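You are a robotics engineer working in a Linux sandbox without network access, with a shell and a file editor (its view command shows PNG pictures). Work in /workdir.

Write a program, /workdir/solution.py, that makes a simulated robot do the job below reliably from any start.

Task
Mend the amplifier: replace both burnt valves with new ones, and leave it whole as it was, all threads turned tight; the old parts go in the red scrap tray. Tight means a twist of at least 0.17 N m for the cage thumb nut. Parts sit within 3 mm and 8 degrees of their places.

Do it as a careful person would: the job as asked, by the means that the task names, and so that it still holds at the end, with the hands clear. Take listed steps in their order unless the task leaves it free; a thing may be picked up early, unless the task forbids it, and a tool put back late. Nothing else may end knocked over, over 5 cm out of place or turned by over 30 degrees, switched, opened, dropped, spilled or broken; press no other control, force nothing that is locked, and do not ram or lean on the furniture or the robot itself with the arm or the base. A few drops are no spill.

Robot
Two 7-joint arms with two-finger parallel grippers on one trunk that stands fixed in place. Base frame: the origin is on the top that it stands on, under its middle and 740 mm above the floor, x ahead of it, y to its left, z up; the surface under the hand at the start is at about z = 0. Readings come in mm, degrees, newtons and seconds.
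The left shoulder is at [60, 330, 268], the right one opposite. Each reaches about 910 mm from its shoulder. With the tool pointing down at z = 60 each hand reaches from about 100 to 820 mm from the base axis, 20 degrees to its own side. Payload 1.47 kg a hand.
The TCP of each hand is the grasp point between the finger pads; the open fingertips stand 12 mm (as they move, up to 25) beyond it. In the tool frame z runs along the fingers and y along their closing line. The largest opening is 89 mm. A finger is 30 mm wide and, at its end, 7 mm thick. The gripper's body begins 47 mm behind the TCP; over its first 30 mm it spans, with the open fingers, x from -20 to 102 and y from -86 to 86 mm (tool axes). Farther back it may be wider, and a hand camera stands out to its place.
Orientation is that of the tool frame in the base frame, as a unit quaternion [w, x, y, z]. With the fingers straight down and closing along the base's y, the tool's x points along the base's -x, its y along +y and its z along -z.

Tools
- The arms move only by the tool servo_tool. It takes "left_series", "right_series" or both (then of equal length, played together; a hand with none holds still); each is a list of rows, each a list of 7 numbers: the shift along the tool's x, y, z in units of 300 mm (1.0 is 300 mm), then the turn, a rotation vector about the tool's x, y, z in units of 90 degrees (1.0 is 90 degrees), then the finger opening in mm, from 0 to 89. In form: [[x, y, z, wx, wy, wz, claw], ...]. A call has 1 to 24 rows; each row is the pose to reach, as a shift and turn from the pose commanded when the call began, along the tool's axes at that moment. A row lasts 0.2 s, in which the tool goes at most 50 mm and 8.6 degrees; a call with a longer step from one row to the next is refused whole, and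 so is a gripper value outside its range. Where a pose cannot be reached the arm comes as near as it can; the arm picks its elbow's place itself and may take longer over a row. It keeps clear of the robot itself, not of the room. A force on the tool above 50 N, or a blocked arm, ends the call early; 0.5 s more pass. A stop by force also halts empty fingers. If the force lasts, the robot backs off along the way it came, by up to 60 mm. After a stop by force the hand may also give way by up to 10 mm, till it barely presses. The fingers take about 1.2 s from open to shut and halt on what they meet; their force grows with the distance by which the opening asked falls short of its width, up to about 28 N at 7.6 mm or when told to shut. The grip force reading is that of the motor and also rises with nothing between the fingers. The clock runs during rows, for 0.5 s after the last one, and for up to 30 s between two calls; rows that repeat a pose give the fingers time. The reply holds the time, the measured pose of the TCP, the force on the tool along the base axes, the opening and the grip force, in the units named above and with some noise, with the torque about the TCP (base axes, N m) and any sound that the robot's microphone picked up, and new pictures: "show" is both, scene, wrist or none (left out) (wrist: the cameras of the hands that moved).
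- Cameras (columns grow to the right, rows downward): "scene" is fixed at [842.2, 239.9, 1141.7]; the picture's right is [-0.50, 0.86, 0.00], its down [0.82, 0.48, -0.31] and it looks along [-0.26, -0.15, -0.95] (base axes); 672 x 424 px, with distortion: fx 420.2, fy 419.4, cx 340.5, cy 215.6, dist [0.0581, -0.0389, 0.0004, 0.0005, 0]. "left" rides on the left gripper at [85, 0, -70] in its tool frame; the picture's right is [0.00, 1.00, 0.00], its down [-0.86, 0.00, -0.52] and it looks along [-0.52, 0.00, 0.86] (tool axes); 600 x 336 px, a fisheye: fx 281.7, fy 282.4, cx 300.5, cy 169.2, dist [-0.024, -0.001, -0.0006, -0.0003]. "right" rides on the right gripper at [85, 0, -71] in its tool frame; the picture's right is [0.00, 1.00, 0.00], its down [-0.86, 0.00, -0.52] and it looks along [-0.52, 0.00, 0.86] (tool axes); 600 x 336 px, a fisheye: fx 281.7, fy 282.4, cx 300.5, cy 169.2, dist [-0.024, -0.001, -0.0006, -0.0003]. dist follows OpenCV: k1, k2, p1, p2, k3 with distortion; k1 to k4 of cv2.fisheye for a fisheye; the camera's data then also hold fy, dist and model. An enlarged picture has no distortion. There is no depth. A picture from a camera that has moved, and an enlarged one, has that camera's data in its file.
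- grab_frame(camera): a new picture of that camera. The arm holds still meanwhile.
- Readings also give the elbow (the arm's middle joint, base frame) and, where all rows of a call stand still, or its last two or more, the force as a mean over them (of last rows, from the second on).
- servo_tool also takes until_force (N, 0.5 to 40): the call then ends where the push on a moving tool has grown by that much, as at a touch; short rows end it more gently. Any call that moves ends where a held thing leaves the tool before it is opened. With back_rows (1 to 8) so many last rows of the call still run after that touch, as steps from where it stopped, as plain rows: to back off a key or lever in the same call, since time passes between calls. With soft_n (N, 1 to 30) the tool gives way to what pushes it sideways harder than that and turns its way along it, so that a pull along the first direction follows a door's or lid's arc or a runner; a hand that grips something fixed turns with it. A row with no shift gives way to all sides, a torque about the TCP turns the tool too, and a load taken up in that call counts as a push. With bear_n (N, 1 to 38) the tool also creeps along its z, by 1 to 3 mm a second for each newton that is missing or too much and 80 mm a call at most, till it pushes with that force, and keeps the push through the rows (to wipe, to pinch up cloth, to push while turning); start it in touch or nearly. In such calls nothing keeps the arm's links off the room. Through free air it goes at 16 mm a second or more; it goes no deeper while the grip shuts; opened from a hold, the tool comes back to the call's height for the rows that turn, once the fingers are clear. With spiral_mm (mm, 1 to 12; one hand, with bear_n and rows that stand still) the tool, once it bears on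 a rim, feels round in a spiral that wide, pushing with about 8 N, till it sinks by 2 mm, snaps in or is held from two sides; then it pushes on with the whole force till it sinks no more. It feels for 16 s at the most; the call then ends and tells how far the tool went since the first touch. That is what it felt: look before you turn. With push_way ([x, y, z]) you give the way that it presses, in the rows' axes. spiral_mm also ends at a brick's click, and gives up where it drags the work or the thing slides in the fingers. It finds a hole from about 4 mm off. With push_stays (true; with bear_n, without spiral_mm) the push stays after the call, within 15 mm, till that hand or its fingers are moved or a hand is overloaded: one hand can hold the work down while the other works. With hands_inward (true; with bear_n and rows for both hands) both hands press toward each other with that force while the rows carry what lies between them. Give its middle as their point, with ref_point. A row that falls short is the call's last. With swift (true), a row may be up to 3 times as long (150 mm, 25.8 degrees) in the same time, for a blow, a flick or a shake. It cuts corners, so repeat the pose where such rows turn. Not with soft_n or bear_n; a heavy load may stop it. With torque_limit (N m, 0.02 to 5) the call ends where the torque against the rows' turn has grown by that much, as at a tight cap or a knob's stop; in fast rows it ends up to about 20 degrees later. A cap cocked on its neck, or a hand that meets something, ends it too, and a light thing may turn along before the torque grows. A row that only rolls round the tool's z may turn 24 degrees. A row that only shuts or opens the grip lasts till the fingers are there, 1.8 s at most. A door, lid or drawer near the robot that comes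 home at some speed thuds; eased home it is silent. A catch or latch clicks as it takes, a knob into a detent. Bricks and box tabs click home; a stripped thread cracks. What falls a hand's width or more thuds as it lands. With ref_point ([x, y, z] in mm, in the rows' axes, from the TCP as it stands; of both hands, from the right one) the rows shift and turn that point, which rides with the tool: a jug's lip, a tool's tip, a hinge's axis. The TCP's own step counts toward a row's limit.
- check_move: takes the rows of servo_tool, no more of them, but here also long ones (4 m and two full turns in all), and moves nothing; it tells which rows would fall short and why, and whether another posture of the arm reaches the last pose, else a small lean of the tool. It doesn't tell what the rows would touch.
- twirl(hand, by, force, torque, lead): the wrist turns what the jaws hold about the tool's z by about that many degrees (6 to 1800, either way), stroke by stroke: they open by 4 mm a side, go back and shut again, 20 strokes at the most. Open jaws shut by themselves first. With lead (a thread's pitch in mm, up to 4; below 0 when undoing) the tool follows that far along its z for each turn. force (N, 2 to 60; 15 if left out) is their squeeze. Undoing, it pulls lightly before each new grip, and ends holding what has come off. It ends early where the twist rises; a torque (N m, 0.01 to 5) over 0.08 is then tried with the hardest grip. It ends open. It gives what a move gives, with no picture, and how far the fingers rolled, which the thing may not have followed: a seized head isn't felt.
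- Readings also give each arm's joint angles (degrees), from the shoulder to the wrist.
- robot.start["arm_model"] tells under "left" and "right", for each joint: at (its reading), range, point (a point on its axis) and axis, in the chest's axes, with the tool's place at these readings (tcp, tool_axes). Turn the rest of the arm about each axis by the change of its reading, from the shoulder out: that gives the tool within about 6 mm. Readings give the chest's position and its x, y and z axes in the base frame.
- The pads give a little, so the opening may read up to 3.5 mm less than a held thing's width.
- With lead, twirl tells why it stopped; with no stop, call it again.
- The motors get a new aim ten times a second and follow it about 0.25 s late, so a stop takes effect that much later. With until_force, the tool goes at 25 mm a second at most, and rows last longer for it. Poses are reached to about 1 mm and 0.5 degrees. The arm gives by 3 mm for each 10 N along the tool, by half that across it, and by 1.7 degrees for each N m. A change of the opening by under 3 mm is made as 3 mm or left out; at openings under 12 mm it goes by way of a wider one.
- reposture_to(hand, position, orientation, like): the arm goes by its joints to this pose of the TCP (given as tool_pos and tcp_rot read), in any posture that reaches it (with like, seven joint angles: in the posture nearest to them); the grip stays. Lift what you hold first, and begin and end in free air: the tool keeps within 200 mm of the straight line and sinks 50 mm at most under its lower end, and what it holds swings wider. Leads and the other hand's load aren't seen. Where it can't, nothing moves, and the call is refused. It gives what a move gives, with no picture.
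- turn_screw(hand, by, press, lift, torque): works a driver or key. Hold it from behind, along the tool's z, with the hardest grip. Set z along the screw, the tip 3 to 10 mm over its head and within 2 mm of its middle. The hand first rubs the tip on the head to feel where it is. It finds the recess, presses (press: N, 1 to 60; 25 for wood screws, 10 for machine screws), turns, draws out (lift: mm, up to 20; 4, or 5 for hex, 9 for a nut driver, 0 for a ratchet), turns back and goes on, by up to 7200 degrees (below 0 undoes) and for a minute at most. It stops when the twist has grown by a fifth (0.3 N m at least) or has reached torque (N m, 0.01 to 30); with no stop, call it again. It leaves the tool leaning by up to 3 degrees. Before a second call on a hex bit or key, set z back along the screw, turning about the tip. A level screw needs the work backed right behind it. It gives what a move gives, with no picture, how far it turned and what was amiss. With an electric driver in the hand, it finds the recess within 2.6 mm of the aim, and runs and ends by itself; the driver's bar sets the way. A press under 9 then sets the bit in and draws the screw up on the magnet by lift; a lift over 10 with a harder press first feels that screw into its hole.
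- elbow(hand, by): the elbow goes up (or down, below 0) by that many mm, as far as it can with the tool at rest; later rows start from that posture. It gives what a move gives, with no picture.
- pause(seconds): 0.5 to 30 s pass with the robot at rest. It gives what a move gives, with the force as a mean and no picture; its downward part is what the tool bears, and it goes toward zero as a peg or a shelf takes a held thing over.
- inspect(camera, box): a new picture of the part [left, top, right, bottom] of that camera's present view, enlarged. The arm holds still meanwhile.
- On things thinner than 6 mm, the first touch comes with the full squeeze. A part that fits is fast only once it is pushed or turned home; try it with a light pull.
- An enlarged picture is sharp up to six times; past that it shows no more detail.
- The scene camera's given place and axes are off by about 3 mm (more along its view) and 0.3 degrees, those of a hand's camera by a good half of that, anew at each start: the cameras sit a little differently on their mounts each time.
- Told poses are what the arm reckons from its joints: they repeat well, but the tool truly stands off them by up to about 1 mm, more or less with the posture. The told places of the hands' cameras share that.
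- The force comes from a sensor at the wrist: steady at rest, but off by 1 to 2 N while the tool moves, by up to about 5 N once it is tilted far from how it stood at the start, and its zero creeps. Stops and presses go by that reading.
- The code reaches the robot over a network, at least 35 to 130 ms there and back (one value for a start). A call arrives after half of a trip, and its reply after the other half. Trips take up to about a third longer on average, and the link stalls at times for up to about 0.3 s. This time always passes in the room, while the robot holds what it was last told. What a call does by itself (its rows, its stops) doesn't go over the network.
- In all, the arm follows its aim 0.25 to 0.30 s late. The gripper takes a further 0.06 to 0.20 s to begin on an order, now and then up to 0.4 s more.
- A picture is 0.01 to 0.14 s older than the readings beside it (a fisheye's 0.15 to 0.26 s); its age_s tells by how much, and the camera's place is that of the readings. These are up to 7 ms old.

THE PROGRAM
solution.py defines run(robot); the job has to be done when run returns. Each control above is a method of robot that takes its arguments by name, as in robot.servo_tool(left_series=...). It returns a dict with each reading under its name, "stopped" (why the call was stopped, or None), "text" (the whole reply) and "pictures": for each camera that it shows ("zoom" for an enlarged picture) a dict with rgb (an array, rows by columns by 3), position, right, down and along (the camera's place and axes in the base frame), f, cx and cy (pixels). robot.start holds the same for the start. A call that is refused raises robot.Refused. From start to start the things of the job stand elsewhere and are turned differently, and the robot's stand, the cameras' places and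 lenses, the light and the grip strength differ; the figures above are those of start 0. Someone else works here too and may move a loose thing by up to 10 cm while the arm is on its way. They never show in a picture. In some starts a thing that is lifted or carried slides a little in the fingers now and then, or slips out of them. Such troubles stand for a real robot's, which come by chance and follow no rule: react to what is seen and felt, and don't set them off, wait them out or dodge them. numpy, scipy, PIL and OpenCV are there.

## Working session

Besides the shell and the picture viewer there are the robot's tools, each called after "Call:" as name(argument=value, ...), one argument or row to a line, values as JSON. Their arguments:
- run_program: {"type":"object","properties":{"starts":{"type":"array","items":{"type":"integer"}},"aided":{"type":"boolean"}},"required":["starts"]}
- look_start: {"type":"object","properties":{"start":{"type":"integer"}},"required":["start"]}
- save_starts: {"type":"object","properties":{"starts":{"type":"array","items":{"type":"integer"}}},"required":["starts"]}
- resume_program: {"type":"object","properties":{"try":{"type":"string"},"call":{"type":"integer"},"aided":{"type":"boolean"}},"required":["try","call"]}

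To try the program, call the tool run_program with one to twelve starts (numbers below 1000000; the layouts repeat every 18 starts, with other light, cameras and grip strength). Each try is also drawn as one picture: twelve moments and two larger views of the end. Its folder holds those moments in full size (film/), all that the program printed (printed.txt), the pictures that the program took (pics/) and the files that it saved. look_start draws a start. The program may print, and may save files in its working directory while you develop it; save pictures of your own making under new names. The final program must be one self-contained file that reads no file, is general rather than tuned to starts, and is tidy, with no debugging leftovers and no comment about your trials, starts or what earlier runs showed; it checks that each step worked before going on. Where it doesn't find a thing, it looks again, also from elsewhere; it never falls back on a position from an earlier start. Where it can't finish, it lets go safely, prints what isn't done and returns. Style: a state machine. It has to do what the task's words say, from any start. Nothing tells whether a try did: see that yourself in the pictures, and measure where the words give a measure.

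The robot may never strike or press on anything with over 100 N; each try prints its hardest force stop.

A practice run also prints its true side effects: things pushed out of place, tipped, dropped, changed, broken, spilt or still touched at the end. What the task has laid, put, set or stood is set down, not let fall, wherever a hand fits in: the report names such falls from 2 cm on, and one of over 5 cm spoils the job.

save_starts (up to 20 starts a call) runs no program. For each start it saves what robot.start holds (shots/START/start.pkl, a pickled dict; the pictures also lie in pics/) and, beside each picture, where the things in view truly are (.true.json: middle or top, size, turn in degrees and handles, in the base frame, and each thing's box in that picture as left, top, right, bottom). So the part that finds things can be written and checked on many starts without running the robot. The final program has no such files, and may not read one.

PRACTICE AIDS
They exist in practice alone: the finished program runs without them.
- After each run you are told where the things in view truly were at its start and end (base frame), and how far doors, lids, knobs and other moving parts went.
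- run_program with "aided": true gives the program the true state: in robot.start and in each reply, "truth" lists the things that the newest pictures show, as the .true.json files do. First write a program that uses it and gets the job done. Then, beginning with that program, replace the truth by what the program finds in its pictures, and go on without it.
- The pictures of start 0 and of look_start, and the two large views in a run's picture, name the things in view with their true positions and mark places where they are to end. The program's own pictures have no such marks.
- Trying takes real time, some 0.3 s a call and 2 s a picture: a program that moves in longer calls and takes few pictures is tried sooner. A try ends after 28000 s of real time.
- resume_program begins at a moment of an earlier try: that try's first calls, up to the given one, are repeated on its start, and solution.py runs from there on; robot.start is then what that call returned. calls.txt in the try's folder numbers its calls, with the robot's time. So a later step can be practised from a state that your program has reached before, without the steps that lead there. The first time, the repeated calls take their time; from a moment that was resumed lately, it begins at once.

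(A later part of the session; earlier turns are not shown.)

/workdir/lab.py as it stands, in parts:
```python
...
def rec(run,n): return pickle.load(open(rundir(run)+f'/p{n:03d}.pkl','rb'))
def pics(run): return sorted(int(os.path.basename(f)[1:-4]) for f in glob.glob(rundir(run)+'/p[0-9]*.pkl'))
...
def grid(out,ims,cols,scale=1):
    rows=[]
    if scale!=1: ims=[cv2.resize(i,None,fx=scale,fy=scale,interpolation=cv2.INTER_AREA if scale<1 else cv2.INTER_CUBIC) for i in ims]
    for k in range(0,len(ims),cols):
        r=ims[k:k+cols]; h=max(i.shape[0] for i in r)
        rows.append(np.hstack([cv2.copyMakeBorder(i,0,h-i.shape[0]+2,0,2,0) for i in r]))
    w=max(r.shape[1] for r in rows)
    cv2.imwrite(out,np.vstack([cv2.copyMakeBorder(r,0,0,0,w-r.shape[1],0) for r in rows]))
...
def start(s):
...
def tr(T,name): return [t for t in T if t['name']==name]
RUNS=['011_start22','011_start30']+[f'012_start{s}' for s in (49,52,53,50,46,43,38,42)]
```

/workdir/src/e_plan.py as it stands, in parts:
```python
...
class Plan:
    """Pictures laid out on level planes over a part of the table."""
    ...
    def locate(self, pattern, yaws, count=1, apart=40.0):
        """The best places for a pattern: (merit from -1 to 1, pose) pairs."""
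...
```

```bash
cd /workdir; cat lab.py t1.py t2.py t6.py src/e5.py src/e6.py src/e7.py
```

```text
import glob,pickle,sys,json,time,os
def use(*names):
    g=globals()
    for n in names: exec(compile(open(f'/workdir/src/{n}.py').read(),n,'exec'),g)
use(*[os.path.basename(f)[:-3] for f in sorted(glob.glob('/workdir/src/[a-z]_*.py'))])
MODEL=pickle.load(open('/workdir/shots/0/start.pkl','rb'))['arm_model']
def rundir(run): return sorted(glob.glob(f'/workdir/runs/{run}*'))[0]
def rec(run,n): return pickle.load(open(rundir(run)+f'/p{n:03d}.pkl','rb'))
def pics(run): return sorted(int(os.path.basename(f)[1:-4]) for f in glob.glob(rundir(run)+'/p[0-9]*.pkl'))
class Fake:
    def __init__(s,state): s.start=dict(state); s.start.setdefault('arm_model',MODEL)
def arms_of(state):
    link=Link(Fake(state)); return {h:Arm(link,h) for h in HANDS}
def mkview(pic,cam,state):
    arms=arms_of(state); own=arms.get(cam)
    v=View(pic,own.pose if own else None,[b for a in arms.values() for b in a.shape(with_camera=a is not own)]); v.cam=cam
    return v
GREY={}
def view(run,n):
    d=rec(run,n); v=mkview(d['pic'],d['camera'],d['state'])
    if run not in GREY:
        try: GREY[run]={c:w.grey for c,w in start(run)[1].items()}
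        except Exception: GREY[run]={c:np.full(3,130.) for c in ('scene','left','right')}
    v.grey=GREY[run][d['camera']]; return v
def truth(run,n): return rec(run,n)['state'].get('truth',[])
def ortho(v,A,z,xr,yr,res=0.25,tick=10):
    xs=np.arange(xr[0],xr[1],res); ys=np.arange(yr[1],yr[0],-res)
    X,Y=np.meshgrid(xs,ys); P=A(np.stack([X,Y,np.full_like(X,z)],-1))
    im=sample(v.rgb,v.project(P))[:,:,::-1].copy()
    for x in range(int(math.ceil(xr[0]/tick))*tick,int(xr[1]),tick):
        u=int((x-xr[0])/res); cv2.line(im,(u,0),(u,6),(0,255,0),1)
        if x%(2*tick)==0: cv2.putText(im,str(x),(u-10,18),0,.35,(0,255,0),1)
    for y in range(int(math.ceil(yr[0]/tick))*tick,int(yr[1]),tick):
        u=int((yr[1]-y)/res); cv2.line(im,(0,u),(6,u),(0,255,0),1)
        if y%(2*tick)==0: cv2.putText(im,str(y),(8,u+4),0,.35,(0,255,0),1)
    return im
def grid(out,ims,cols,scale=1):
    rows=[]
    if scale!=1: ims=[cv2.resize(i,None,fx=scale,fy=scale,interpolation=cv2.INTER_AREA if scale<1 else cv2.INTER_CUBIC) for i in ims]
    for k in range(0,len(ims),cols):
        r=ims[k:k+cols]; h=max(i.shape[0] for i in r)
        rows.append(np.hstack([cv2.copyMakeBorder(i,0,h-i.shape[0]+2,0,2,0) for i in r]))
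    w=max(r.shape[1] for r in rows)
    cv2.imwrite(out,np.vstack([cv2.copyMakeBorder(r,0,0,0,w-r.shape[1],0) for r in rows]))
def dots(v,P,im=None,col=(0,255,0),r=14):
    im=v.rgb[:,:,::-1].copy() if im is None else im
    for u in v.project(P):
        if np.all(np.abs(u)<5000): cv2.circle(im,(int(round(u[0]*16)),int(round(u[1]*16))),r,col,-1,cv2.LINE_AA,4)
    return im
def draw(v,outline,pose,im=None,col=(0,255,0),screens=()):
    P=pose(outline(pose.inverse()(v.pose.p))[:,:3])
    return dots(v,P[~hidden_by(list(screens)+v.screens,v.pose.p,P)],im,col)
def wire(v,boxes,im=None,col=(0,255,255)):
    im=v.rgb[:,:,::-1].copy() if im is None else im
    for pose,lo,hi in boxes:
        for ax in range(3):
            o=[k for k in range(3) if k!=ax]
            for a in (lo,hi):
                for b in (lo,hi):
                    P=np.zeros((12,3)); P[:,ax]=np.linspace(lo[ax],hi[ax],12); P[:,o[0]]=a[o[0]]; P[:,o[1]]=b[o[1]]
                    P=pose(P); P=P[(P-v.pose.p)@v.pose.R[:,2]>5]
                    if len(P)>1: cv2.polylines(im,[np.clip(v.project(P),-5000,5000).astype(np.int32)],False,col,1,cv2.LINE_AA)
    return im
def start(s):
    d=pickle.load(open(f'/workdir/shots/{s}/start.pkl' if isinstance(s,int) else rundir(s)+'/start.pkl','rb'))
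    V={c:mkview(p,c,d) for c,p in d['pictures'].items()}
    for v in V.values(): v.grey=v.table_grey()
    if not isinstance(s,int): return d,V,d.get('truth')
    T=[]
    for c in V:
        for t in json.load(open(f'/workdir/shots/{s}/pics/000_{c}.true.json'))['things']:
            if not any(u['name']==t['name'] and u.get('centre')==t.get('centre') for u in T): T.append(t)
    return d,V,T
def tr(T,name): return [t for t in T if t['name']==name]
RUNS=['011_start22','011_start30']+[f'012_start{s}' for s in (49,52,53,50,46,43,38,42)]
from lab import *
starts=[int(a) for a in sys.argv[1:]] or range(36)
for s in starts:
    d,V,T=start(s); t0=time.time()
    views=list(V.values())
    P=Plan(views,(520,0),(300,560),6.0)
    def err(found,t,key='centre',period=360):
        m,p=found[0]
        e=f"{m:.2f}/{found[1][0]:.2f}"
        if t: e+=f" d={norm(p.p[:2]-t[0][key][:2]):3.0f} a={wrap(p.yaw-t[0]['yaw'],period):3.0f}"
        else: e+=f" {p.p[:2].round()} {p.yaw:.0f}"
        return e
    a=P.locate(AMPLIFIER_PATTERN+cage_pattern(CAGE_TOP),np.arange(0,360,4),2,80)
    t=P.locate(TRAY_PATTERN,np.arange(0,180,5),2,120)
    b=P.locate(BLOCK_PATTERN,np.arange(0,180,5),2,100)
    l=Plan(views,(300,0),(200,400),6.0).locate(LEAFLET_PATTERN,np.arange(40,140,3),2,60)
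    print(s,'amp',err(a,tr(T,'valve cage')),'| tray',err(t,tr(T,'red scrap tray'),'top',180),'| blk',err(b,tr(T,'valve block'),period=180),'| leaf',err(l,tr(T,'amplifier leaflet')),f'{time.time()-t0:.1f}s')
from lab import *
def billboard(v,pose,res=0.2):
    a=pose.R[:,2]; side=unit(np.cross(a,v.pose.p-pose.p))
    S,W=np.meshgrid(np.arange(-52,52,res),np.arange(-24,24,res))
    return sample(v.rgb,v.project(pose.p+S[...,None]*a+W[...,None]*side))
def prepared(run):
    ns=pics(run); views=[view(run,n) for n in ns if rec(run,n)['camera']=='right']
    B=Plan(views[:1]+list(start(run)[1].values()),(580,-230),(200,250),5.0).locate(BLOCK_PATTERN,np.arange(0,180,4))[0][1]
    B=fit_outline(views[:1],block_outline,B,[6,6,0,0,0,5]).pose
    e=mount_error(views[1:3],block_outline,B,[4,4,0,0,0,2])
    if e is None: print(run,'no calibration',[round(fit_outline([v],block_outline,B,[4,4,0,0,0,2]).support,2) for v in views[1:3]]); e=np.zeros(3)
    views=[v.placed(v.pose.moved(v.tool.R@e)) for v in views]
    fb=fit_outline(views[1:],block_outline,B,[4,4,0,0,0,2])
    return views,fb,e
if __name__=='__main__':
  ims=[];dr=[]
  for run in RUNS:
    views,fb,e=prepared(run); print(run,'e',e.round(1),'block',fb.pose.p.round(1),round(fb.pose.yaw,1),round(fb.support,2))
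    for t in tr(start(run)[2],'new valve'):
        if t['tilt']<80: continue
        c=np.array(t['centre']); vs=sorted(views[1:],key=lambda v:norm(v.tool.p[:2]-c[:2]))[:2]
        vs=[v for v in vs if norm(v.tool.p[:2]-c[:2])<20]
        if len(vs)<2: continue
        fits=[fit_outline(vs,valve_outline,Pose(c,axes_from(level(t['yaw']+sg*90)-0.035*EZ,EZ)),[3,3,3,3,3,0],block_boxes(fb.pose)) for sg in (1,-1)]
        f=max(fits,key=lambda f:f.support)
        print('   ',t['yaw'],round(heading(f.pose.R[:,2]),1),[round(g.support,2) for g in fits],(f.pose.p-c).round(1),round(angle_between(f.pose.R[:,2],EZ),1))
        ims+=[billboard(v,f.pose) for v in vs]; dr+=[draw(v,valve_outline,f.pose)[110:490,110:490] for v in vs]
  m=np.mean([i/np.median(i) for i in ims],0)*150
  def tick(m):
    m=np.clip(m,0,255).astype(np.uint8)[:,:,::-1].copy(); m=cv2.resize(m,None,fx=2,fy=2,interpolation=cv2.INTER_CUBIC)
    for s in range(-50,51,2): cv2.line(m,((s+52)*10,0),((s+52)*10,12 if s%10 else 25),(0,255,0),1)
    for s in range(-24,25,2): cv2.line(m,(0,(s+24)*10),(12 if s%10 else 25,(s+24)*10),(0,255,0),1)
    return m
  grid('v/b.png',dr[:8],4); grid('v/a.png',[tick(m),cv2.imread('v/b.png')],1)
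from t2 import *
for run in RUNS:
    views,fb,e=prepared(run); d,V,T=start(run); room=Room(); room.block=fb.pose
    c=tr(T,'valve cage')[0]; room.amplifier=flat_pose(*c['centre'][:2],c['yaw']); room.cage.state='missing'
    for t in tr(T,'new valve'):
        c=np.array(t['centre']); vs=sorted(views[1:],key=lambda v:norm(v.tool.p[:2]-c[:2]))[:2]
        vs=[v for v in vs if norm(v.tool.p[:2]-c[:2])<20]
        if t['tilt']==0:
            p=fit_outline(vs,valve_outline,flat_pose(*c[:2],0,STANDING_HEIGHT),[3,3,2,3,3,0],room.boxes()).pose
            q,m=stripe_turned(vs,p,room.boxes()); print(run,'standing stripe',round(q.yaw),'truth yaw',t['yaw'],round(m,2)); continue
        m,near=Plan(vs,c,36,2.0,amplifier_boxes(room.amplifier)).locate(base_pattern(0),[0])[0]
        p=fit_loose_valve(vs,near.p,0,room.boxes())[0][1]
        if abs(p.R[2,2])<0.15: p=Pose((*p.p[:2],LYING_HEIGHT),axes_from(unit(p.R[:,2]*(1,1,0))-0.035*EZ,EZ))
        t0=time.time(); G=valve_grips(p)
        C=np.min([room.clearance([g[2].advanced(-b) for g in G],gripper_points(38)) for b in (0,12)],0)
        ok=sorted([(g[0]-min(c,4)/2,k) for k,(g,c) in enumerate(zip(G,C)) if c>=1.0])
        gap=distance_to(room.boxes(),p(np.outer([-28,-12,10,28],EZ)))-[16,16,14.3,14.3]
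        if not ok: print(run,'NONE',gap.round()); continue
        g=G[ok[0][1]]; loc=Pose(p.p,axes_from(p.R[:,2],EZ)).inverse()*g[2]; tipp=loc.advanced(fingertip(g[3])).p
        print(run,'gap',gap.round(),len(ok),'best',round(ok[0][0],1),g[1],'clear',C[ok[0][1]].round(1),'tip at',tipp.round(),'lean',round(angle_between(g[2].R[:,2],-EZ)),f'{time.time()-t0:.1f}s')
def unscrew(link, L, n):
    L.travel(Pose([n[0], n[1], 215], pointing_down(L.aim.yaw if L.aim.p[2] < 300 else 0)), claw=34)
    lo, hi = L.roll_room()
    L.play(L.rolls(L.aim, hi - 6, 34))
    top = Pose([n[0], n[1], 170], L.aim.R)
    L.go(top); L.settle(top)
    for k in range(10):
        a = L.roll_room()[0] + 4 if k == 0 else a
        start = L.aim
        st = [(start, 10)] + L.rolls(start, a, 10, advance=1.0 * a / 360)
        end = st[-1][0]
        if k >= 5:
            L.play(st + [(end.advanced(-3), 10)] * 3)
            if L.force[2] > -2: break
            L.play([(end, 10), (end, 33)] + L.rolls(end, -a, 33))
        else:
            L.play(st)
            L.play([(end, 33)] + L.rolls(end, -a, 33))
    print('strokes', k + 1, a)
    L.go(L.aim.advanced(-15), step=8)

def run(robot):
    link = Link(robot); L, R = Arm(link, 'left'), Arm(link, 'right')
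    cage = things(link, 'valve cage')[0]; yaw = cage['yaw']
    A = flat_pose(*cage['centre'][:2], yaw)
    nuts = sorted([np.array(t['centre']) for t in things(link, 'cage thumb nut')], key=lambda p: -p[1])
    L.travel(Pose([A.p[0] + 20, A.p[1], 330], pointing_down(yaw - 90)))
    link.call('grab_frame', camera='left')
    zoom_at(link, 'left', A([0, 0, 80]), 190)
    for i, n in enumerate(nuts):
        for side in (0, 120, -120):
            L.travel(Pose([n[0], n[1], 215], pointing_down(side)), claw=60)
            zoom_at(link, 'left', n, 22)
        unscrew(link, L, n)
        spot = A([140 * (1 - 2 * i), 0, 0])
        L.travel(Pose([spot[0], spot[1], L.aim.p[2]], pointing_down(yaw - 90 if i else yaw - 90)))
        zoom_at(link, 'left', A([140 * (1 - 2 * i), 0, 100]), 70)
        L.go(Pose([spot[0], spot[1], 150], L.aim.R))
        L.go(Pose([spot[0], spot[1], 110], L.aim.R), step=5, until_force=3)
        L.grip(40)
        L.go(Pose([spot[0], spot[1], 215], L.aim.R))
        zoom_at(link, 'left', A([140 * (1 - 2 * i), 0, 100]), 50); show(link, 'cage thumb nut')
        ck(link, f'nut{i}', (L, R), A=(A.p, A.R))
    L.travel(Pose(A([0, 0, 215]), pointing_down(yaw)), claw=75)
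    zoom_at(link, 'left', A([0, 0, 140]), 110)
    L.go(Pose(A([0, 0, 135]), L.aim.R)); L.grip(30)
    link.call('grab_frame', camera='left')
    L.go(Pose(A([0, 0, 155]), L.aim.R), step=6)
    L.go(Pose(A([0, 0, 260]), L.aim.R), step=25)
    zoom_at(link, 'left', L.pose.p, 110); show(link, 'valve cage')
    zoom_at(link, 'scene', A([0, 0, 150]), 200)
    L.travel(Pose([400, -50, 260], pointing_down(90)))
    L.go(Pose([400, -50, 100], L.aim.R)); L.go(Pose([400, -50, 70], L.aim.R), step=5, until_force=3)
    L.grip(75); L.go(Pose([400, -50, 260], L.aim.R))
    ck(link, 'cage', (L, R), A=(A.p, A.R))
    L.travel(Pose(A([0, 0, 260]), pointing_down(yaw - 90)))
    zoom_at(link, 'left', A([0, 0, 90]), 110); show(link, 'valve cage')
def run(robot):
    link = Link(robot); L, R = Arm(link, 'left'), Arm(link, 'right')
    A = Pose(*restore(link, '009_start17/ck_cage.pkl', (L, R))['A']); yaw = A.yaw
    R.travel(Pose([430, -260, 330], pointing_down(180)))
    for i, s in enumerate((26, -26)):
        L.travel(Pose(A([s, 0, 200]), pointing_down(yaw if i == 0 else yaw + 180)), claw=46)
        zoom_at(link, 'left', A([s, 0, 90]), 60)
        top = Pose(A([s, 0, 116]), L.aim.R)
        L.go(top); L.settle(top, tries=1)
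        L.grip(15)
        for k in range(8):
            L.go(L.aim.advanced(-3), rest=1)
            if L.pose.p[2] > 130: break
        link.call('grab_frame', camera='left'); show(link, 'burnt valve'); show(link, 'amplifier chassis')
        L.go(Pose(A([s, 0, 260]), L.aim.R))
        zoom_at(link, 'left', L.pose.advanced(30).p, 50)
        if i == 0:
            L.travel(Pose([540, -60, 300], pointing_down(45)))
            for pos, lean in (([480, -190, 230], 60), ([470, -180, 130], 90)):
                R.travel(Pose(pos, pointing_down(65, lean)))
                zoom_at(link, 'right', L.pose.advanced(45).p, 45)
            R.travel(Pose([430, -260, 330], pointing_down(0)))
        tray = things(link, 'red scrap tray'); 
        T = flat_pose(674, 464, 98)
        L.travel(Pose(T([0, 0, 260]), pointing_down(-45)))
        Rr = pointing_down(-45, 55)
        g = Pose(T([40 * (1 - 2 * i), 0, 3 + 60]), Rr).advanced(-32)
        L.travel(g.moved([0, 0, 40]))
        L.go(g); L.go(g.moved([0, 0, -45]), step=5, until_force=2)
        link.call('grab_frame', camera='left')
        L.grip(50); L.go(L.aim.advanced(-70)); L.go(L.aim.moved([0, 0, 150]))
        link.call('grab_frame', camera='left'); show(link, 'burnt valve')
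    ck(link, 'empty', (L, R), A=(A.p, A.R))
    for side in (yaw - 90, yaw):
        L.travel(Pose(A([0, 0, 260]), pointing_down(side)), claw=80)
        zoom_at(link, 'left', A([0, 0, 90]), 110)
        L.travel(Pose(A([26, 0, 150]), pointing_down(side)), claw=60 if side == yaw else 30)
        zoom_at(link, 'left', A([26, 0, 53]), 25)
        L.travel(Pose(A([0, 0, 260]), pointing_down(side)))
def run(robot):
    link = Link(robot); arms = {h: Arm(link, h) for h in HANDS}; L, R = arms['left'], arms['right']
    cams = {n: Camera(link, n, arms) for n in ('scene', 'left', 'right')}
    pickle.dump(dict(robot.start), open('start.pkl', 'wb'))
    cage = things(link, 'valve cage')[0]; A = flat_pose(*cage['centre'][:2], cage['yaw'])
    valves = [np.array(t['centre']) for t in things(link, 'new valve')]
    def visit(arm, pose):
        c = arm.course(pose)
        if c is None: note('no course', pose.p); return False
        arm.play([(p, 89) for p in c[0] + c[0][-1:] * 2], swift=True); return True
    mid = np.mean(valves, 0) * (1, 1, 0)
    visit(R, cams['right'].vantage(mid, pointing_down(100), 400))
    cams['right'].close_up(mid, 260)
    for v in valves:
        for side in (70, -70):
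            if visit(R, cams['right'].vantage(v, pointing_down(side), 240)):
                cams['right'].close_up(v, 90)
    if robot.start['left_tool_pos'][0] % 1 < 2:
        n = A([68, 0, 154.5])
        visit(L, cams['left'].vantage(A([0, 0, 100]), pointing_down(A.yaw - 90), 330))
        cams['left'].close_up(A([0, 0, 80]), 230)
        for side in (-90, 90):
            visit(L, cams['left'].vantage(n, pointing_down(A.yaw - 90 + side), 150, 30))
            cams['left'].close_up(n, 28)
    cams['scene'].close_up(vec(550, -100, 0), 380)
```

```bash
cd /workdir; cat t5.py; cat sumtruth.py; python3 sumtruth.py 2>&1 | head -60; ls runs; cat pk.py
```

```text
from lab import *
d,V,T=start(0); arms=arms_of(d); L,R=arms['left'],arms['right']
seed={}
for h,a,sg in (('left',L,1),('right',R,-1)):
    c=a.course(Pose((420,380*sg,360),pointing_down(0))); seed[h]=(c[0][-1],c[1]); print(h,c[1].round())
give=Pose((14,0,-16),axes_from(-EX,-EZ))   # tool in the valve frame, x up
res=[]
for x,y in ((480,-120),(520,-100),(500,-160)):
 for az in (60,75,90,105,120,135):
  for el in (20,35,50):
   for roll in (-30,0,30):
    H=Pose((x,y,270),axes_from(turn(EZ,az)@turn(EY,-el)@EX,EZ)@turn(EZ,roll))
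    c=R.course(H*give,seed['right'][1],seed['right'][0])
    if not c: continue
    jr=c[1]
    ms=[]
    for back in (32,84):
        c=L.course(Pose(H(EZ*back),axes_from(-H.R[:,2],EZ)),seed['left'][1],seed['left'][0])
        if not c: break
        ms.append(c[1])
    else:
        def margin(j,ch): return min((j-ch.low)[:6].min(),(ch.high-j)[:6].min(),abs(j[5])*1.2)
        m=min(margin(jr,R.chain),175-abs(jr[6]),*[margin(j,L.chain) for j in ms])
        res.append((m,x,y,az,el,roll,jr.round(),ms[0].round()))
res.sort(key=lambda r:-r[0])
for r in res[:14]: print(round(r[0]),*r[1:])
import json,pickle
for s in range(18):
    T=json.load(open(f'shots/{s}/pics/000_scene.true.json'))['things']
    d=pickle.load(open(f'shots/{s}/start.pkl','rb'))
    print('---',s,'cam',d['pictures']['scene']['position'],d['pictures']['scene']['f'],'L',d['left_tool_pos'],'R',d['right_tool_pos'], d['chest position'])
    for t in T:
        print('   ',t['name'],t.get('centre',t.get('top')),t.get('size'),t.get('yaw'),t.get('tilt'))
--- 0 cam [ 842.2  239.9 1141.7] 420.2 L [346.9, 306.4, 356.7] R [433.9, -329.7, 356.8] [-0.1, 0.1, 267.9]
    amplifier chassis [532.0, 168.0, 77.0] [360.0, 163.0, 153.0] 88.0 0
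    valve cage [525.0, 169.0, 96.0] [168.0, 52.0, 92.0] 88.0 0
    new valve [510.0, -165.0, 16.0] [32.0, 32.0, 88.0] -17.0 92
    new valve [666.0, -52.0, 15.0] [32.0, 32.0, 88.0] 9.0 92
    cage thumb nut [523.0, 101.0, 149.0] [25.0, 25.0, 12.0] 88.0 0
    cage thumb nut [527.0, 237.0, 149.0] [25.0, 25.0, 12.0] 88.0 0
    burnt valve [524.0, 143.0, 84.0] [32.0, 32.0, 88.0] 88.0 0
    burnt valve [526.0, 195.0, 84.0] [32.0, 32.0, 88.0] 88.0 0
    red scrap tray [653.0, 496.0, 3.0] [142.0, 192.0] 113.0 None
    amplifier leaflet [263.0, 140.0, 133.0] [420.0, 193.0, 265.0] 81.0 0
    green band t-shirt [461.0, -444.0, 46.0] None None None
    orange jack plug [364.0, 546.0, 16.0] [14.0, 14.0, 72.0] 0.0 90
    blue jack plug [324.0, 546.0, 16.0] [14.0, 14.0, 72.0] 178.0 90
    orange jack plug [398.0, 546.0, 16.0] [14.0, 14.0, 72.0] 1.0 90
    blue jack plug [290.0, 546.0, 16.0] [14.0, 14.0, 72.0] 1.0 90
    pink jack plug [250.0, 546.0, 16.0] [14.0, 14.0, 72.0] 178.0 90
--- 1 cam [ 876.   208.6 1081.3] 430.3 L [320.9, 224.4, 385.5] R [379.0, -99.8, 416.5] [0.1, -0.0, 268.2]
    amplifier chassis [621.0, 130.0, 77.0] [360.0, 163.0, 153.0] 58.0 0
    valve cage [615.0, 133.0, 96.0] [168.0, 52.0, 92.0] 58.0 0
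    new valve [673.0, -112.0, 15.0] [32.0, 32.0, 88.0] 22.0 92
    new valve [691.0, -235.0, 15.0] [32.0, 32.0, 88.0] -13.0 92
    cage thumb nut [579.0, 76.0, 149.0] [25.0, 25.0, 12.0] 58.0 0
    cage thumb nut [651.0, 191.0, 149.0] [25.0, 25.0, 12.0] 58.0 0
    burnt valve [601.0, 111.0, 84.0] [32.0, 32.0, 88.0] 58.0 0
    burnt valve [629.0, 155.0, 84.0] [32.0, 32.0, 88.0] 58.0 0
    red scrap tray [689.0, 432.0, 3.0] [142.0, 192.0] 85.0 None
    amplifier leaflet [281.0, 25.0, 133.0] [420.0, 193.0, 265.0] 95.0 0
--- 2 cam [ 778.5   92.1 1158.1] 565.5 L [344.2, 186.4, 422.4] R [381.8, -87.5, 411.2] [-0.0, -0.0, 268.0]
    amplifier chassis [568.0, 88.0, 77.0] [360.0, 163.0, 153.0] 102.0 0
    valve cage [562.0, 87.0, 96.0] [168.0, 52.0, 92.0] 102.0 0
    new valve [523.0, -355.0, 16.0] [32.0, 32.0, 88.0] 41.0 92
    new valve [583.0, -237.0, 54.0] [32.0, 32.0, 88.0] 80.0 0
    cage thumb nut [576.0, 20.0, 149.0] [25.0, 25.0, 12.0] 102.0 0
    cage thumb nut [548.0, 153.0, 149.0] [25.0, 25.0, 12.0] 102.0 0
    burnt valve [568.0, 61.0, 84.0] [32.0, 32.0, 88.0] 102.0 0
    burnt valve [557.0, 112.0, 84.0] [32.0, 32.0, 88.0] 102.0 0
    red scrap tray [575.0, 414.0, 3.0] [142.0, 192.0] 71.0 None
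    amplifier leaflet [213.0, -21.0, 133.0] [420.0, 193.0, 265.0] 93.0 0
--- 3 cam [ 792.  -201.3 1072.9] 368.9 L [361.4, 150.6, 399.8] R [372.0, -122.4, 392.9] [0.1, -0.1, 267.8]
    amplifier chassis [495.0, 60.0, 77.0] [360.0, 163.0, 153.0] 112.0 0
    valve cage [489.0, 57.0, 96.0] [168.0, 52.0, 92.0] 112.0 0
    new valve [608.0, -277.0, 54.0] [32.0, 32.0, 88.0] 85.0 0
    new valve [518.0, -187.0, 16.0] [32.0, 32.0, 88.0] -98.0 93
    cage thumb nut [514.0, -6.0, 149.0] [25.0, 25.0, 12.0] 112.0 0
    cage thumb nut [464.0, 120.0, 149.0] [25.0, 25.0, 12.0] 112.0 0
    burnt valve [498.0, 33.0, 84.0] [32.0, 32.0, 88.0] 112.0 0
    burnt valve [479.0, 81.0, 84.0] [32.0, 32.0, 88.0] 112.0 0
    red scrap tray [615.0, 391.0, 3.0] [142.0, 192.0] 94.0 None
    amplifier leaflet [217.0, -18.0, 133.0] [420.0, 193.0, 265.0] 86.0 0
--- 4 cam [ 928.6  246.9 1070.9] 421.0 L [343.3, 190.0, 353.9] R [372.5, -122.3, 425.9] [-0.1, -0.0, 268.0]
    amplifier chassis [502.0, 38.0, 77.0] [360.0, 163.0, 153.0] 85.0 0
    valve cage [495.0, 39.0, 96.0] [168.0, 52.0, 92.0] 85.0 0
    new valve [685.0, -267.0, 15.0] [32.0, 32.0, 88.0] 175.0 92
    new valve [624.0, -250.0, 54.0] [32.0, 32.0, 88.0] 87.0 0
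    cage thumb nut [489.0, -29.0, 149.0] [25.0, 25.0, 12.0] 85.0 0
    cage thumb nut [502.0, 107.0, 149.0] [25.0, 25.0, 12.0] 85.0 0
    burnt valve [493.0, 13.0, 84.0] [32.0, 32.0, 88.0] 85.0 0
    burnt valve [498.0, 65.0, 84.0] [32.0, 32.0, 88.0] 85.0 0
    red scrap tray [609.0, 380.0, 3.0] [142.0, 192.0] 96.0 None
002_start12
003_start6
005_start11
005_start6
006_start11
007_start11
008_start17
009_start17
010_start17
011_start22
011_start30
012_start38
012_start42
012_start43
012_start46
012_start49
012_start50
012_start52
012_start53
import sys,pickle,cv2,numpy as np
# pk.py out cols scale run n1 n2 ... : montage of saved pictures
out,cols,sc,run=sys.argv[1],int(sys.argv[2]),float(sys.argv[3]),sys.argv[4]
ims=[]
for n in sys.argv[5:]:
    r=run
    if ':' in n: r,n=n.split(':')
    import glob; r=glob.glob(f'/workdir/runs/{r}*')[0]
    i=pickle.load(open(f'{r}/p{int(n):03d}.pkl','rb'))['pic']['rgb'][:,:,::-1].copy()
    i=cv2.resize(i,None,fx=sc,fy=sc,interpolation=cv2.INTER_AREA if sc<1 else cv2.INTER_CUBIC)
    cv2.putText(i,n,(3,14),0,.5,(0,255,0),1); ims.append(i)
rows=[]
for k in range(0,len(ims),cols):
    r=ims[k:k+cols]; h=max(i.shape[0] for i in r)
    rows.append(np.hstack([cv2.copyMakeBorder(i,0,h-i.shape[0]+2,0,2,0) for i in r]))
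w=max(r.shape[1] for r in rows)
cv2.imwrite(out,np.vstack([cv2.copyMakeBorder(r,0,0,0,w-r.shape[1],0) for r in rows]))
```

View /workdir/start0/pics/000_scene.png

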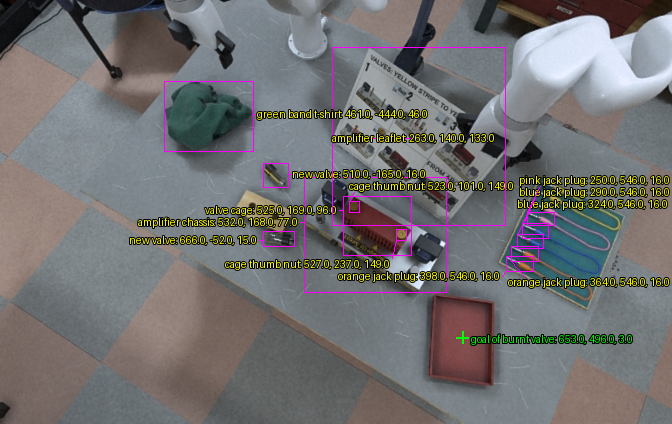

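```bash
cd /workdir; cat > t7.py <<'E'
from lab import *
main=('amplifier chassis','valve cage','new valve','cage thumb nut','burnt valve','red scrap tray','amplifier leaflet','valve block')
for s in range(18):
    d,V,T=start(s)
    f=lambda t,k='centre': f"({t[k][0]:.0f},{t[k][1]:.0f},{t[k][2]:.0f}|{t['yaw']})"
    B=Plan(list(V.values()),(520,0),(300,560),6.0).locate(BLOCK_PATTERN,np.arange(0,180,5))[0][1]
    print(s,'amp',f(tr(T,'valve cage')[0]),'tray',f(tr(T,'red scrap tray')[0],'top'),'leaf',f(tr(T,'amplifier leaflet')[0]),'blk',B.p[:2].round(),round(B.yaw),'valves',*[f(t) for t in tr(T,'new valve')])
    print('     ',[(t['name'][:14],[int(v) for v in t.get('centre',t.get('top'))]) for t in T if t['name'] not in main][:5])
E
python3 t7.py
python3 - <<'E'
import sys; sys.path.insert(0,'/workdir')
from lab import *
grid('/workdir/v/a.png',[start(s)[1]['scene'].rgb[:,:,::-1].copy() for s in range(18)],4,0.72)
E
```

```text
0 amp (525,169,96|88.0) tray (653,496,3|113.0) leaf (263,140,133|81.0) blk [ 622. -132.] 95 valves (510,-165,16|-17.0) (666,-52,15|9.0)
      [('green band t-s', [461, -444, 46]), ('orange jack pl', [364, 546, 16]), ('blue jack plug', [324, 546, 16]), ('orange jack pl', [398, 546, 16]), ('blue jack plug', [290, 546, 16])]
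1 amp (615,133,96|58.0) tray (689,432,3|85.0) leaf (281,25,133|95.0) blk [ 616. -192.] 85 valves (673,-112,15|22.0) (691,-235,15|-13.0)
      []
2 amp (562,87,96|102.0) tray (575,414,3|71.0) leaf (213,-21,133|93.0) blk [ 574. -276.] 80 valves (523,-355,16|41.0) (583,-237,54|80.0)
      []
3 amp (489,57,96|112.0) tray (615,391,3|94.0) leaf (217,-18,133|86.0) blk [ 610. -240.] 85 valves (608,-277,54|85.0) (518,-187,16|-98.0)
      []
4 amp (495,39,96|85.0) tray (609,380,3|96.0) leaf (281,-77,133|92.0) blk [ 622. -282.] 85 valves (685,-267,15|175.0) (624,-250,54|87.0)
      [('blue jack plug', [324, 396, 16]), ('orange jack pl', [364, 396, 16]), ('blue jack plug', [290, 396, 16]), ('orange jack pl', [398, 396, 16]), ('pink jack plug', [250, 396, 16])]
5 amp (564,68,96|65.0) tray (590,374,3|79.0) leaf (236,110,133|92.0) blk [ 580. -228.] 90 valves (580,-267,54|90.0) (634,-249,16|161.0)
      [('orange jack pl', [348, 446, 16]), ('orange jack pl', [314, 446, 16]), ('blue jack plug', [274, 446, 16]), ('blue jack plug', [240, 446, 16])]
6 amp (579,64,96|98.0) tray (612,371,3|96.0) leaf (221,31,133|105.0) blk [ 598. -264.] 85 valves (596,-294,54|87.0) (601,-220,54|87.0)
      []
7 amp (537,83,96|135.0) tray (552,415,3|92.0) leaf (226,91,133|92.0) blk [ 616. -216.] 125 valves (654,-310,15|-76.0) (458,-209,16|-50.0)
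      [('orange jack pl', [348, 446, 16]), ('orange jack pl', [314, 446, 16]), ('blue jack plug', [274, 446, 16]), ('blue jack plug', [240, 446, 16]), ('pink jack plug', [200, 446, 16])]
8 amp (456,96,96|89.0) tray (559,403,3|90.0) leaf (167,6,133|91.0) blk [ 538. -258.] 95 valves (545,-296,54|95.0) (659,-199,15|-90.0)
      []
9 amp (515,125,96|74.0) tray (680,431,3|87.0) leaf (269,163,133|87.0) blk [ 640. -228.] 100 valves (650,-261,54|98.0) (713,-220,16|-9.0)
      [('green band t-s', [461, -494, 46])]
10 amp (497,79,96|68.0) tray (518,426,3|82.0) leaf (231,126,133|93.0) blk [ 598. -246.] 80 valves (643,-322,15|-29.0) (492,-335,15|-72.0)
      []
11 amp (469,80,96|92.0) tray (581,387,3|104.0) leaf (222,22,133|75.0) blk [ 544. -228.] 80 valves (544,-262,54|79.0) (558,-189,54|79.0)
      [('orange jack pl', [348, 446, 16]), ('orange jack pl', [314, 446, 16])]
12 amp (529,140,96|82.0) tray (565,472,3|55.0) leaf (274,146,133|84.0) blk [ 622. -180.] 90 valves (590,-282,15|-99.0) (591,-75,15|91.0)
      [('green band t-s', [461, -494, 46]), ('blue jack plug', [324, 496, 16]), ('blue jack plug', [290, 496, 16])]
13 amp (561,68,96|88.0) tray (563,417,3|55.0) leaf (220,0,133|83.0) blk [ 598. -246.] 85 valves (665,-236,15|-3.0) (604,-138,40|-40.0)
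      []
14 amp (611,25,96|74.0) tray (622,369,3|58.0) leaf (269,104,133|92.0) blk [ 622. -312.] 90 valves (573,-300,15|-1.0) (631,-416,15|-92.0)
      [('blue jack plug', [324, 396, 16]), ('orange jack pl', [364, 396, 16]), ('blue jack plug', [290, 396, 16]), ('orange jack pl', [398, 396, 16]), ('pink jack plug', [250, 396, 16])]
15 amp (647,93,96|85.0) tray (589,417,3|85.0) leaf (219,76,133|94.0) blk [ 592. -270.] 95 valves (601,-313,54|95.0) (480,-233,15|-79.0)
      [('orange jack pl', [348, 446, 16]), ('orange jack pl', [314, 446, 16]), ('blue jack plug', [274, 446, 16]), ('blue jack plug', [240, 446, 16]), ('pink jack plug', [200, 446, 16])]
16 amp (591,62,96|113.0) tray (557,385,3|88.0) leaf (234,44,133|101.0) blk [ 574. -234.] 90 valves (572,-324,15|81.0) (634,-165,15|178.0)
      []
17 amp (651,166,96|92.0) tray (674,464,3|98.0) leaf (278,229,133|96.0) blk [ 634. -132.] 90 valves (578,-137,15|-7.0) (690,-87,15|-8.0)
      [('green band t-s', [461, -444, 46]), ('orange jack pl', [398, 546, 16]), ('orange jack pl', [364, 546, 16]), ('blue jack plug', [324, 546, 16]), ('blue jack plug', [290, 546, 16])]
```

View /workdir/v/a.png

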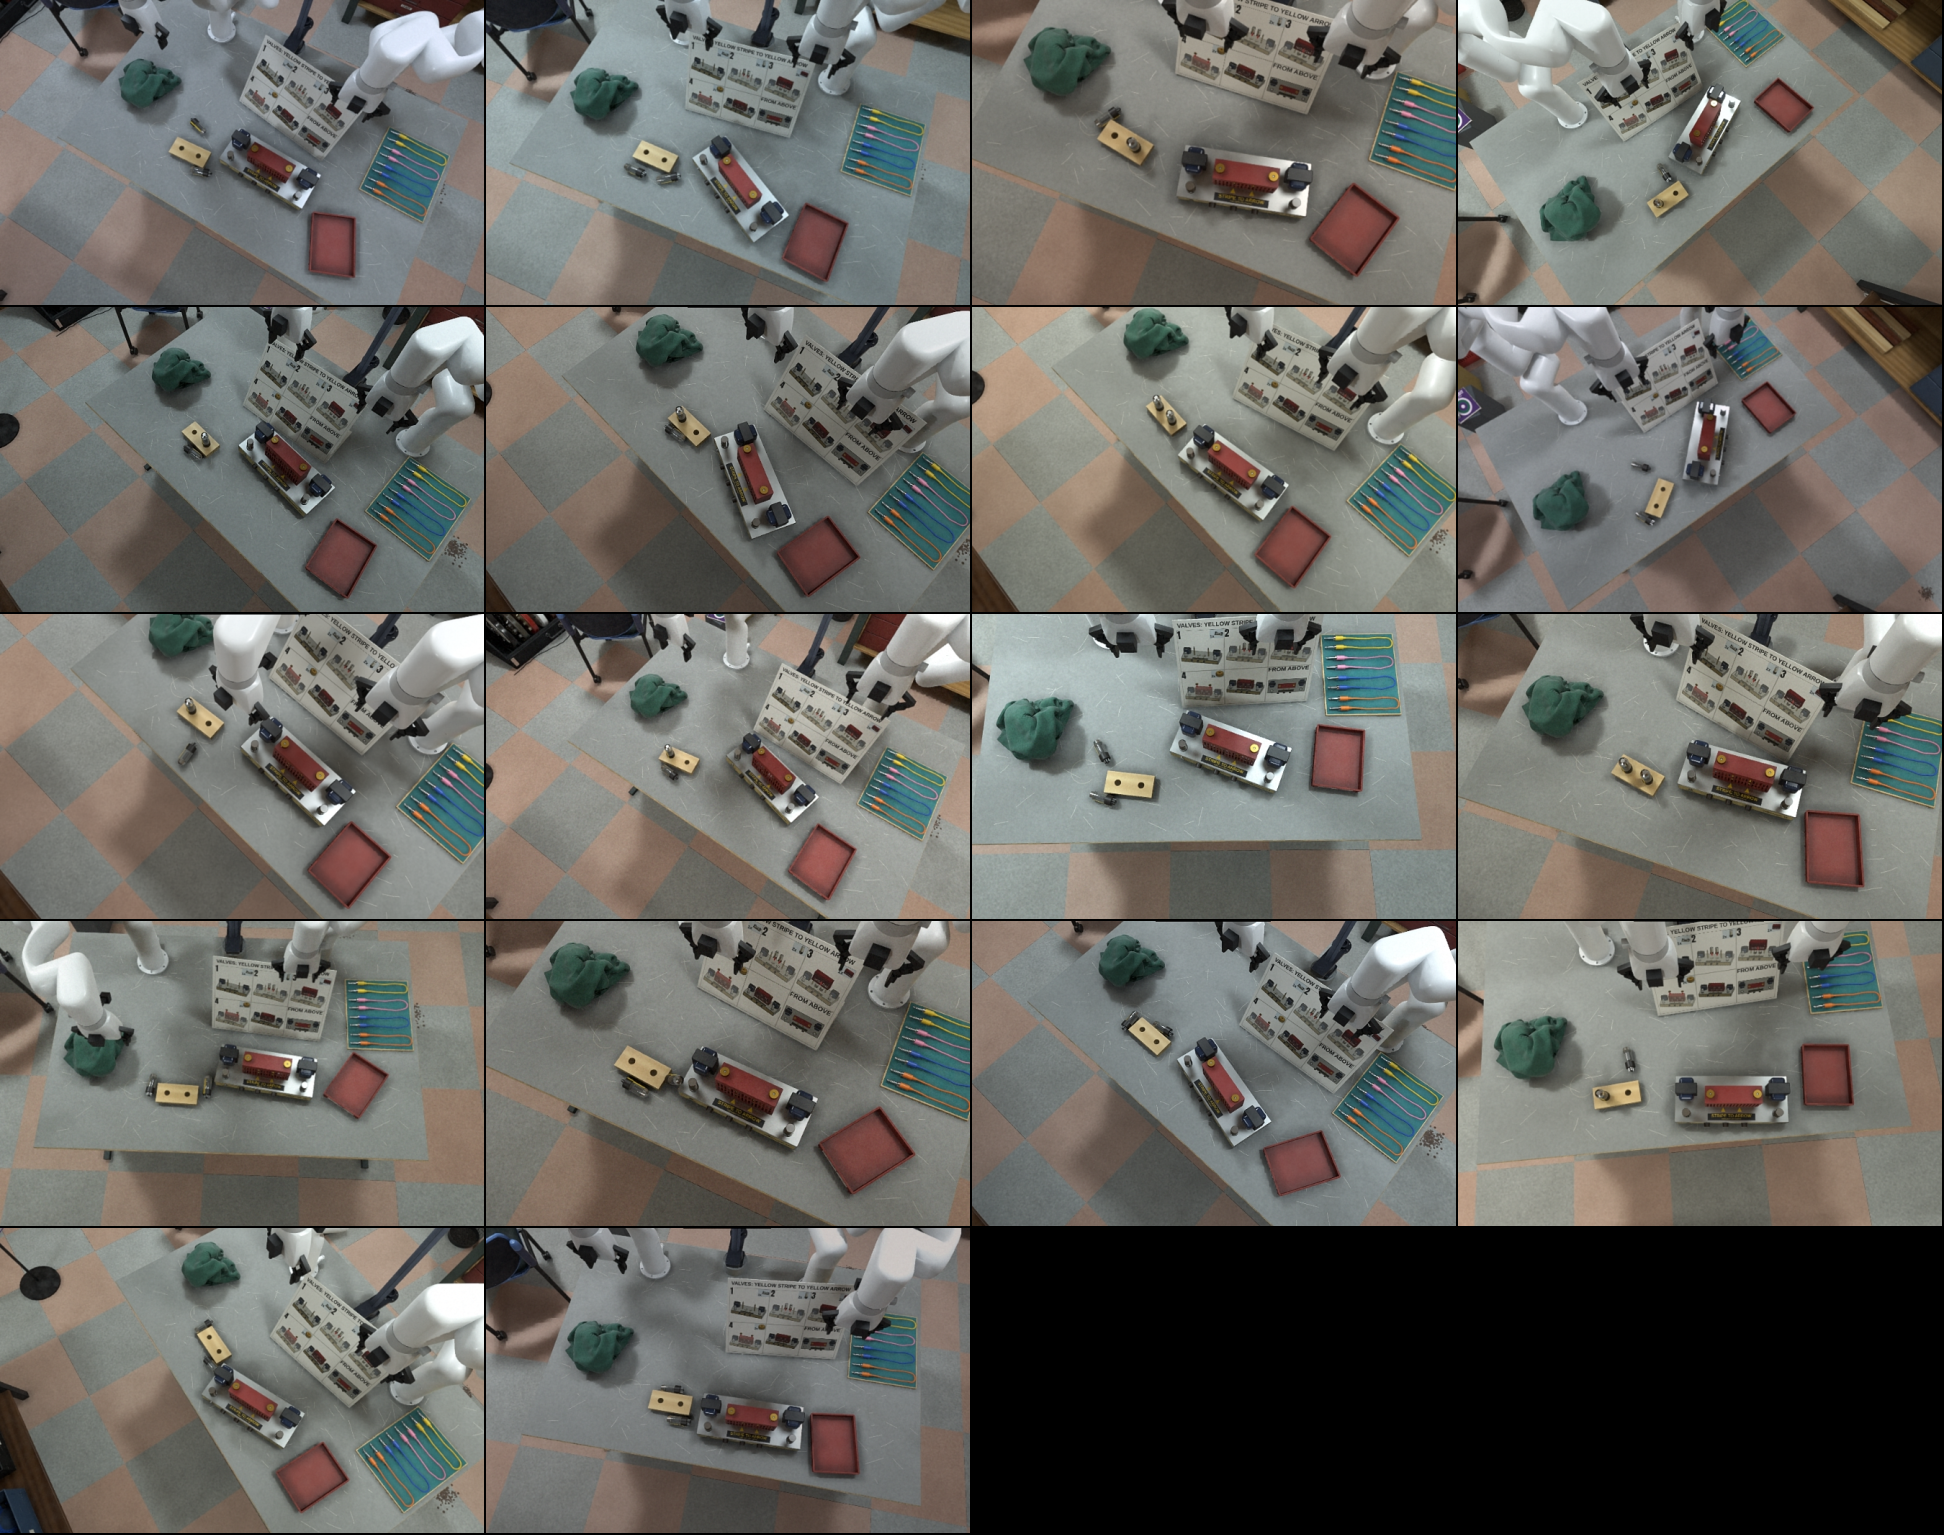

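```bash
cd /workdir; python3 - <<'E'
from lab import *
for r in RUNS: print(r,[(n,rec(r,n)['camera']) for n in pics(r)][-5:])
print(pics('009_start17'),pics('010_start17'),pics('007_start11'))
E
python3 pk.py v/a.png 4 0.7 009_start17 7 46 81 88 010_start17:111 010_start17:158 010_start17:155 010_start17:162
```

```text
011_start22 [(10, 'right'), (12, 'left'), (14, 'left'), (16, 'left'), (17, 'scene')]
011_start30 [(10, 'right'), (12, 'left'), (14, 'left'), (16, 'left'), (17, 'scene')]
012_start49 [(10, 'right'), (12, 'left'), (14, 'left'), (16, 'left'), (17, 'scene')]
012_start52 [(10, 'right'), (12, 'left'), (14, 'left'), (16, 'left'), (17, 'scene')]
012_start53 [(8, 'right'), (10, 'left'), (12, 'left'), (14, 'left'), (15, 'scene')]
012_start50 [(10, 'right'), (11, 'left'), (13, 'left'), (15, 'left'), (16, 'scene')]
012_start46 [(10, 'right'), (12, 'left'), (14, 'left'), (16, 'left'), (17, 'scene')]
012_start43 [(10, 'right'), (12, 'left'), (14, 'left'), (16, 'left'), (17, 'scene')]
012_start38 [(10, 'right'), (12, 'left'), (14, 'left'), (16, 'left'), (17, 'scene')]
012_start42 [(10, 'right'), (12, 'left'), (14, 'left'), (16, 'left'), (17, 'scene')]
[2, 3, 4, 6, 7, 9, 10, 12, 13, 33, 34, 39, 40, 42, 43, 45, 46, 48, 49, 71, 72, 77, 78, 80, 81, 84, 87, 88, 89, 90, 97, 98] [98, 99, 108, 110, 111, 114, 115, 117, 118, 124, 128, 130, 131, 140, 142, 143, 148, 152, 154, 155, 157, 158, 161, 162, 164, 165] [5, 7, 8, 10, 11]
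```

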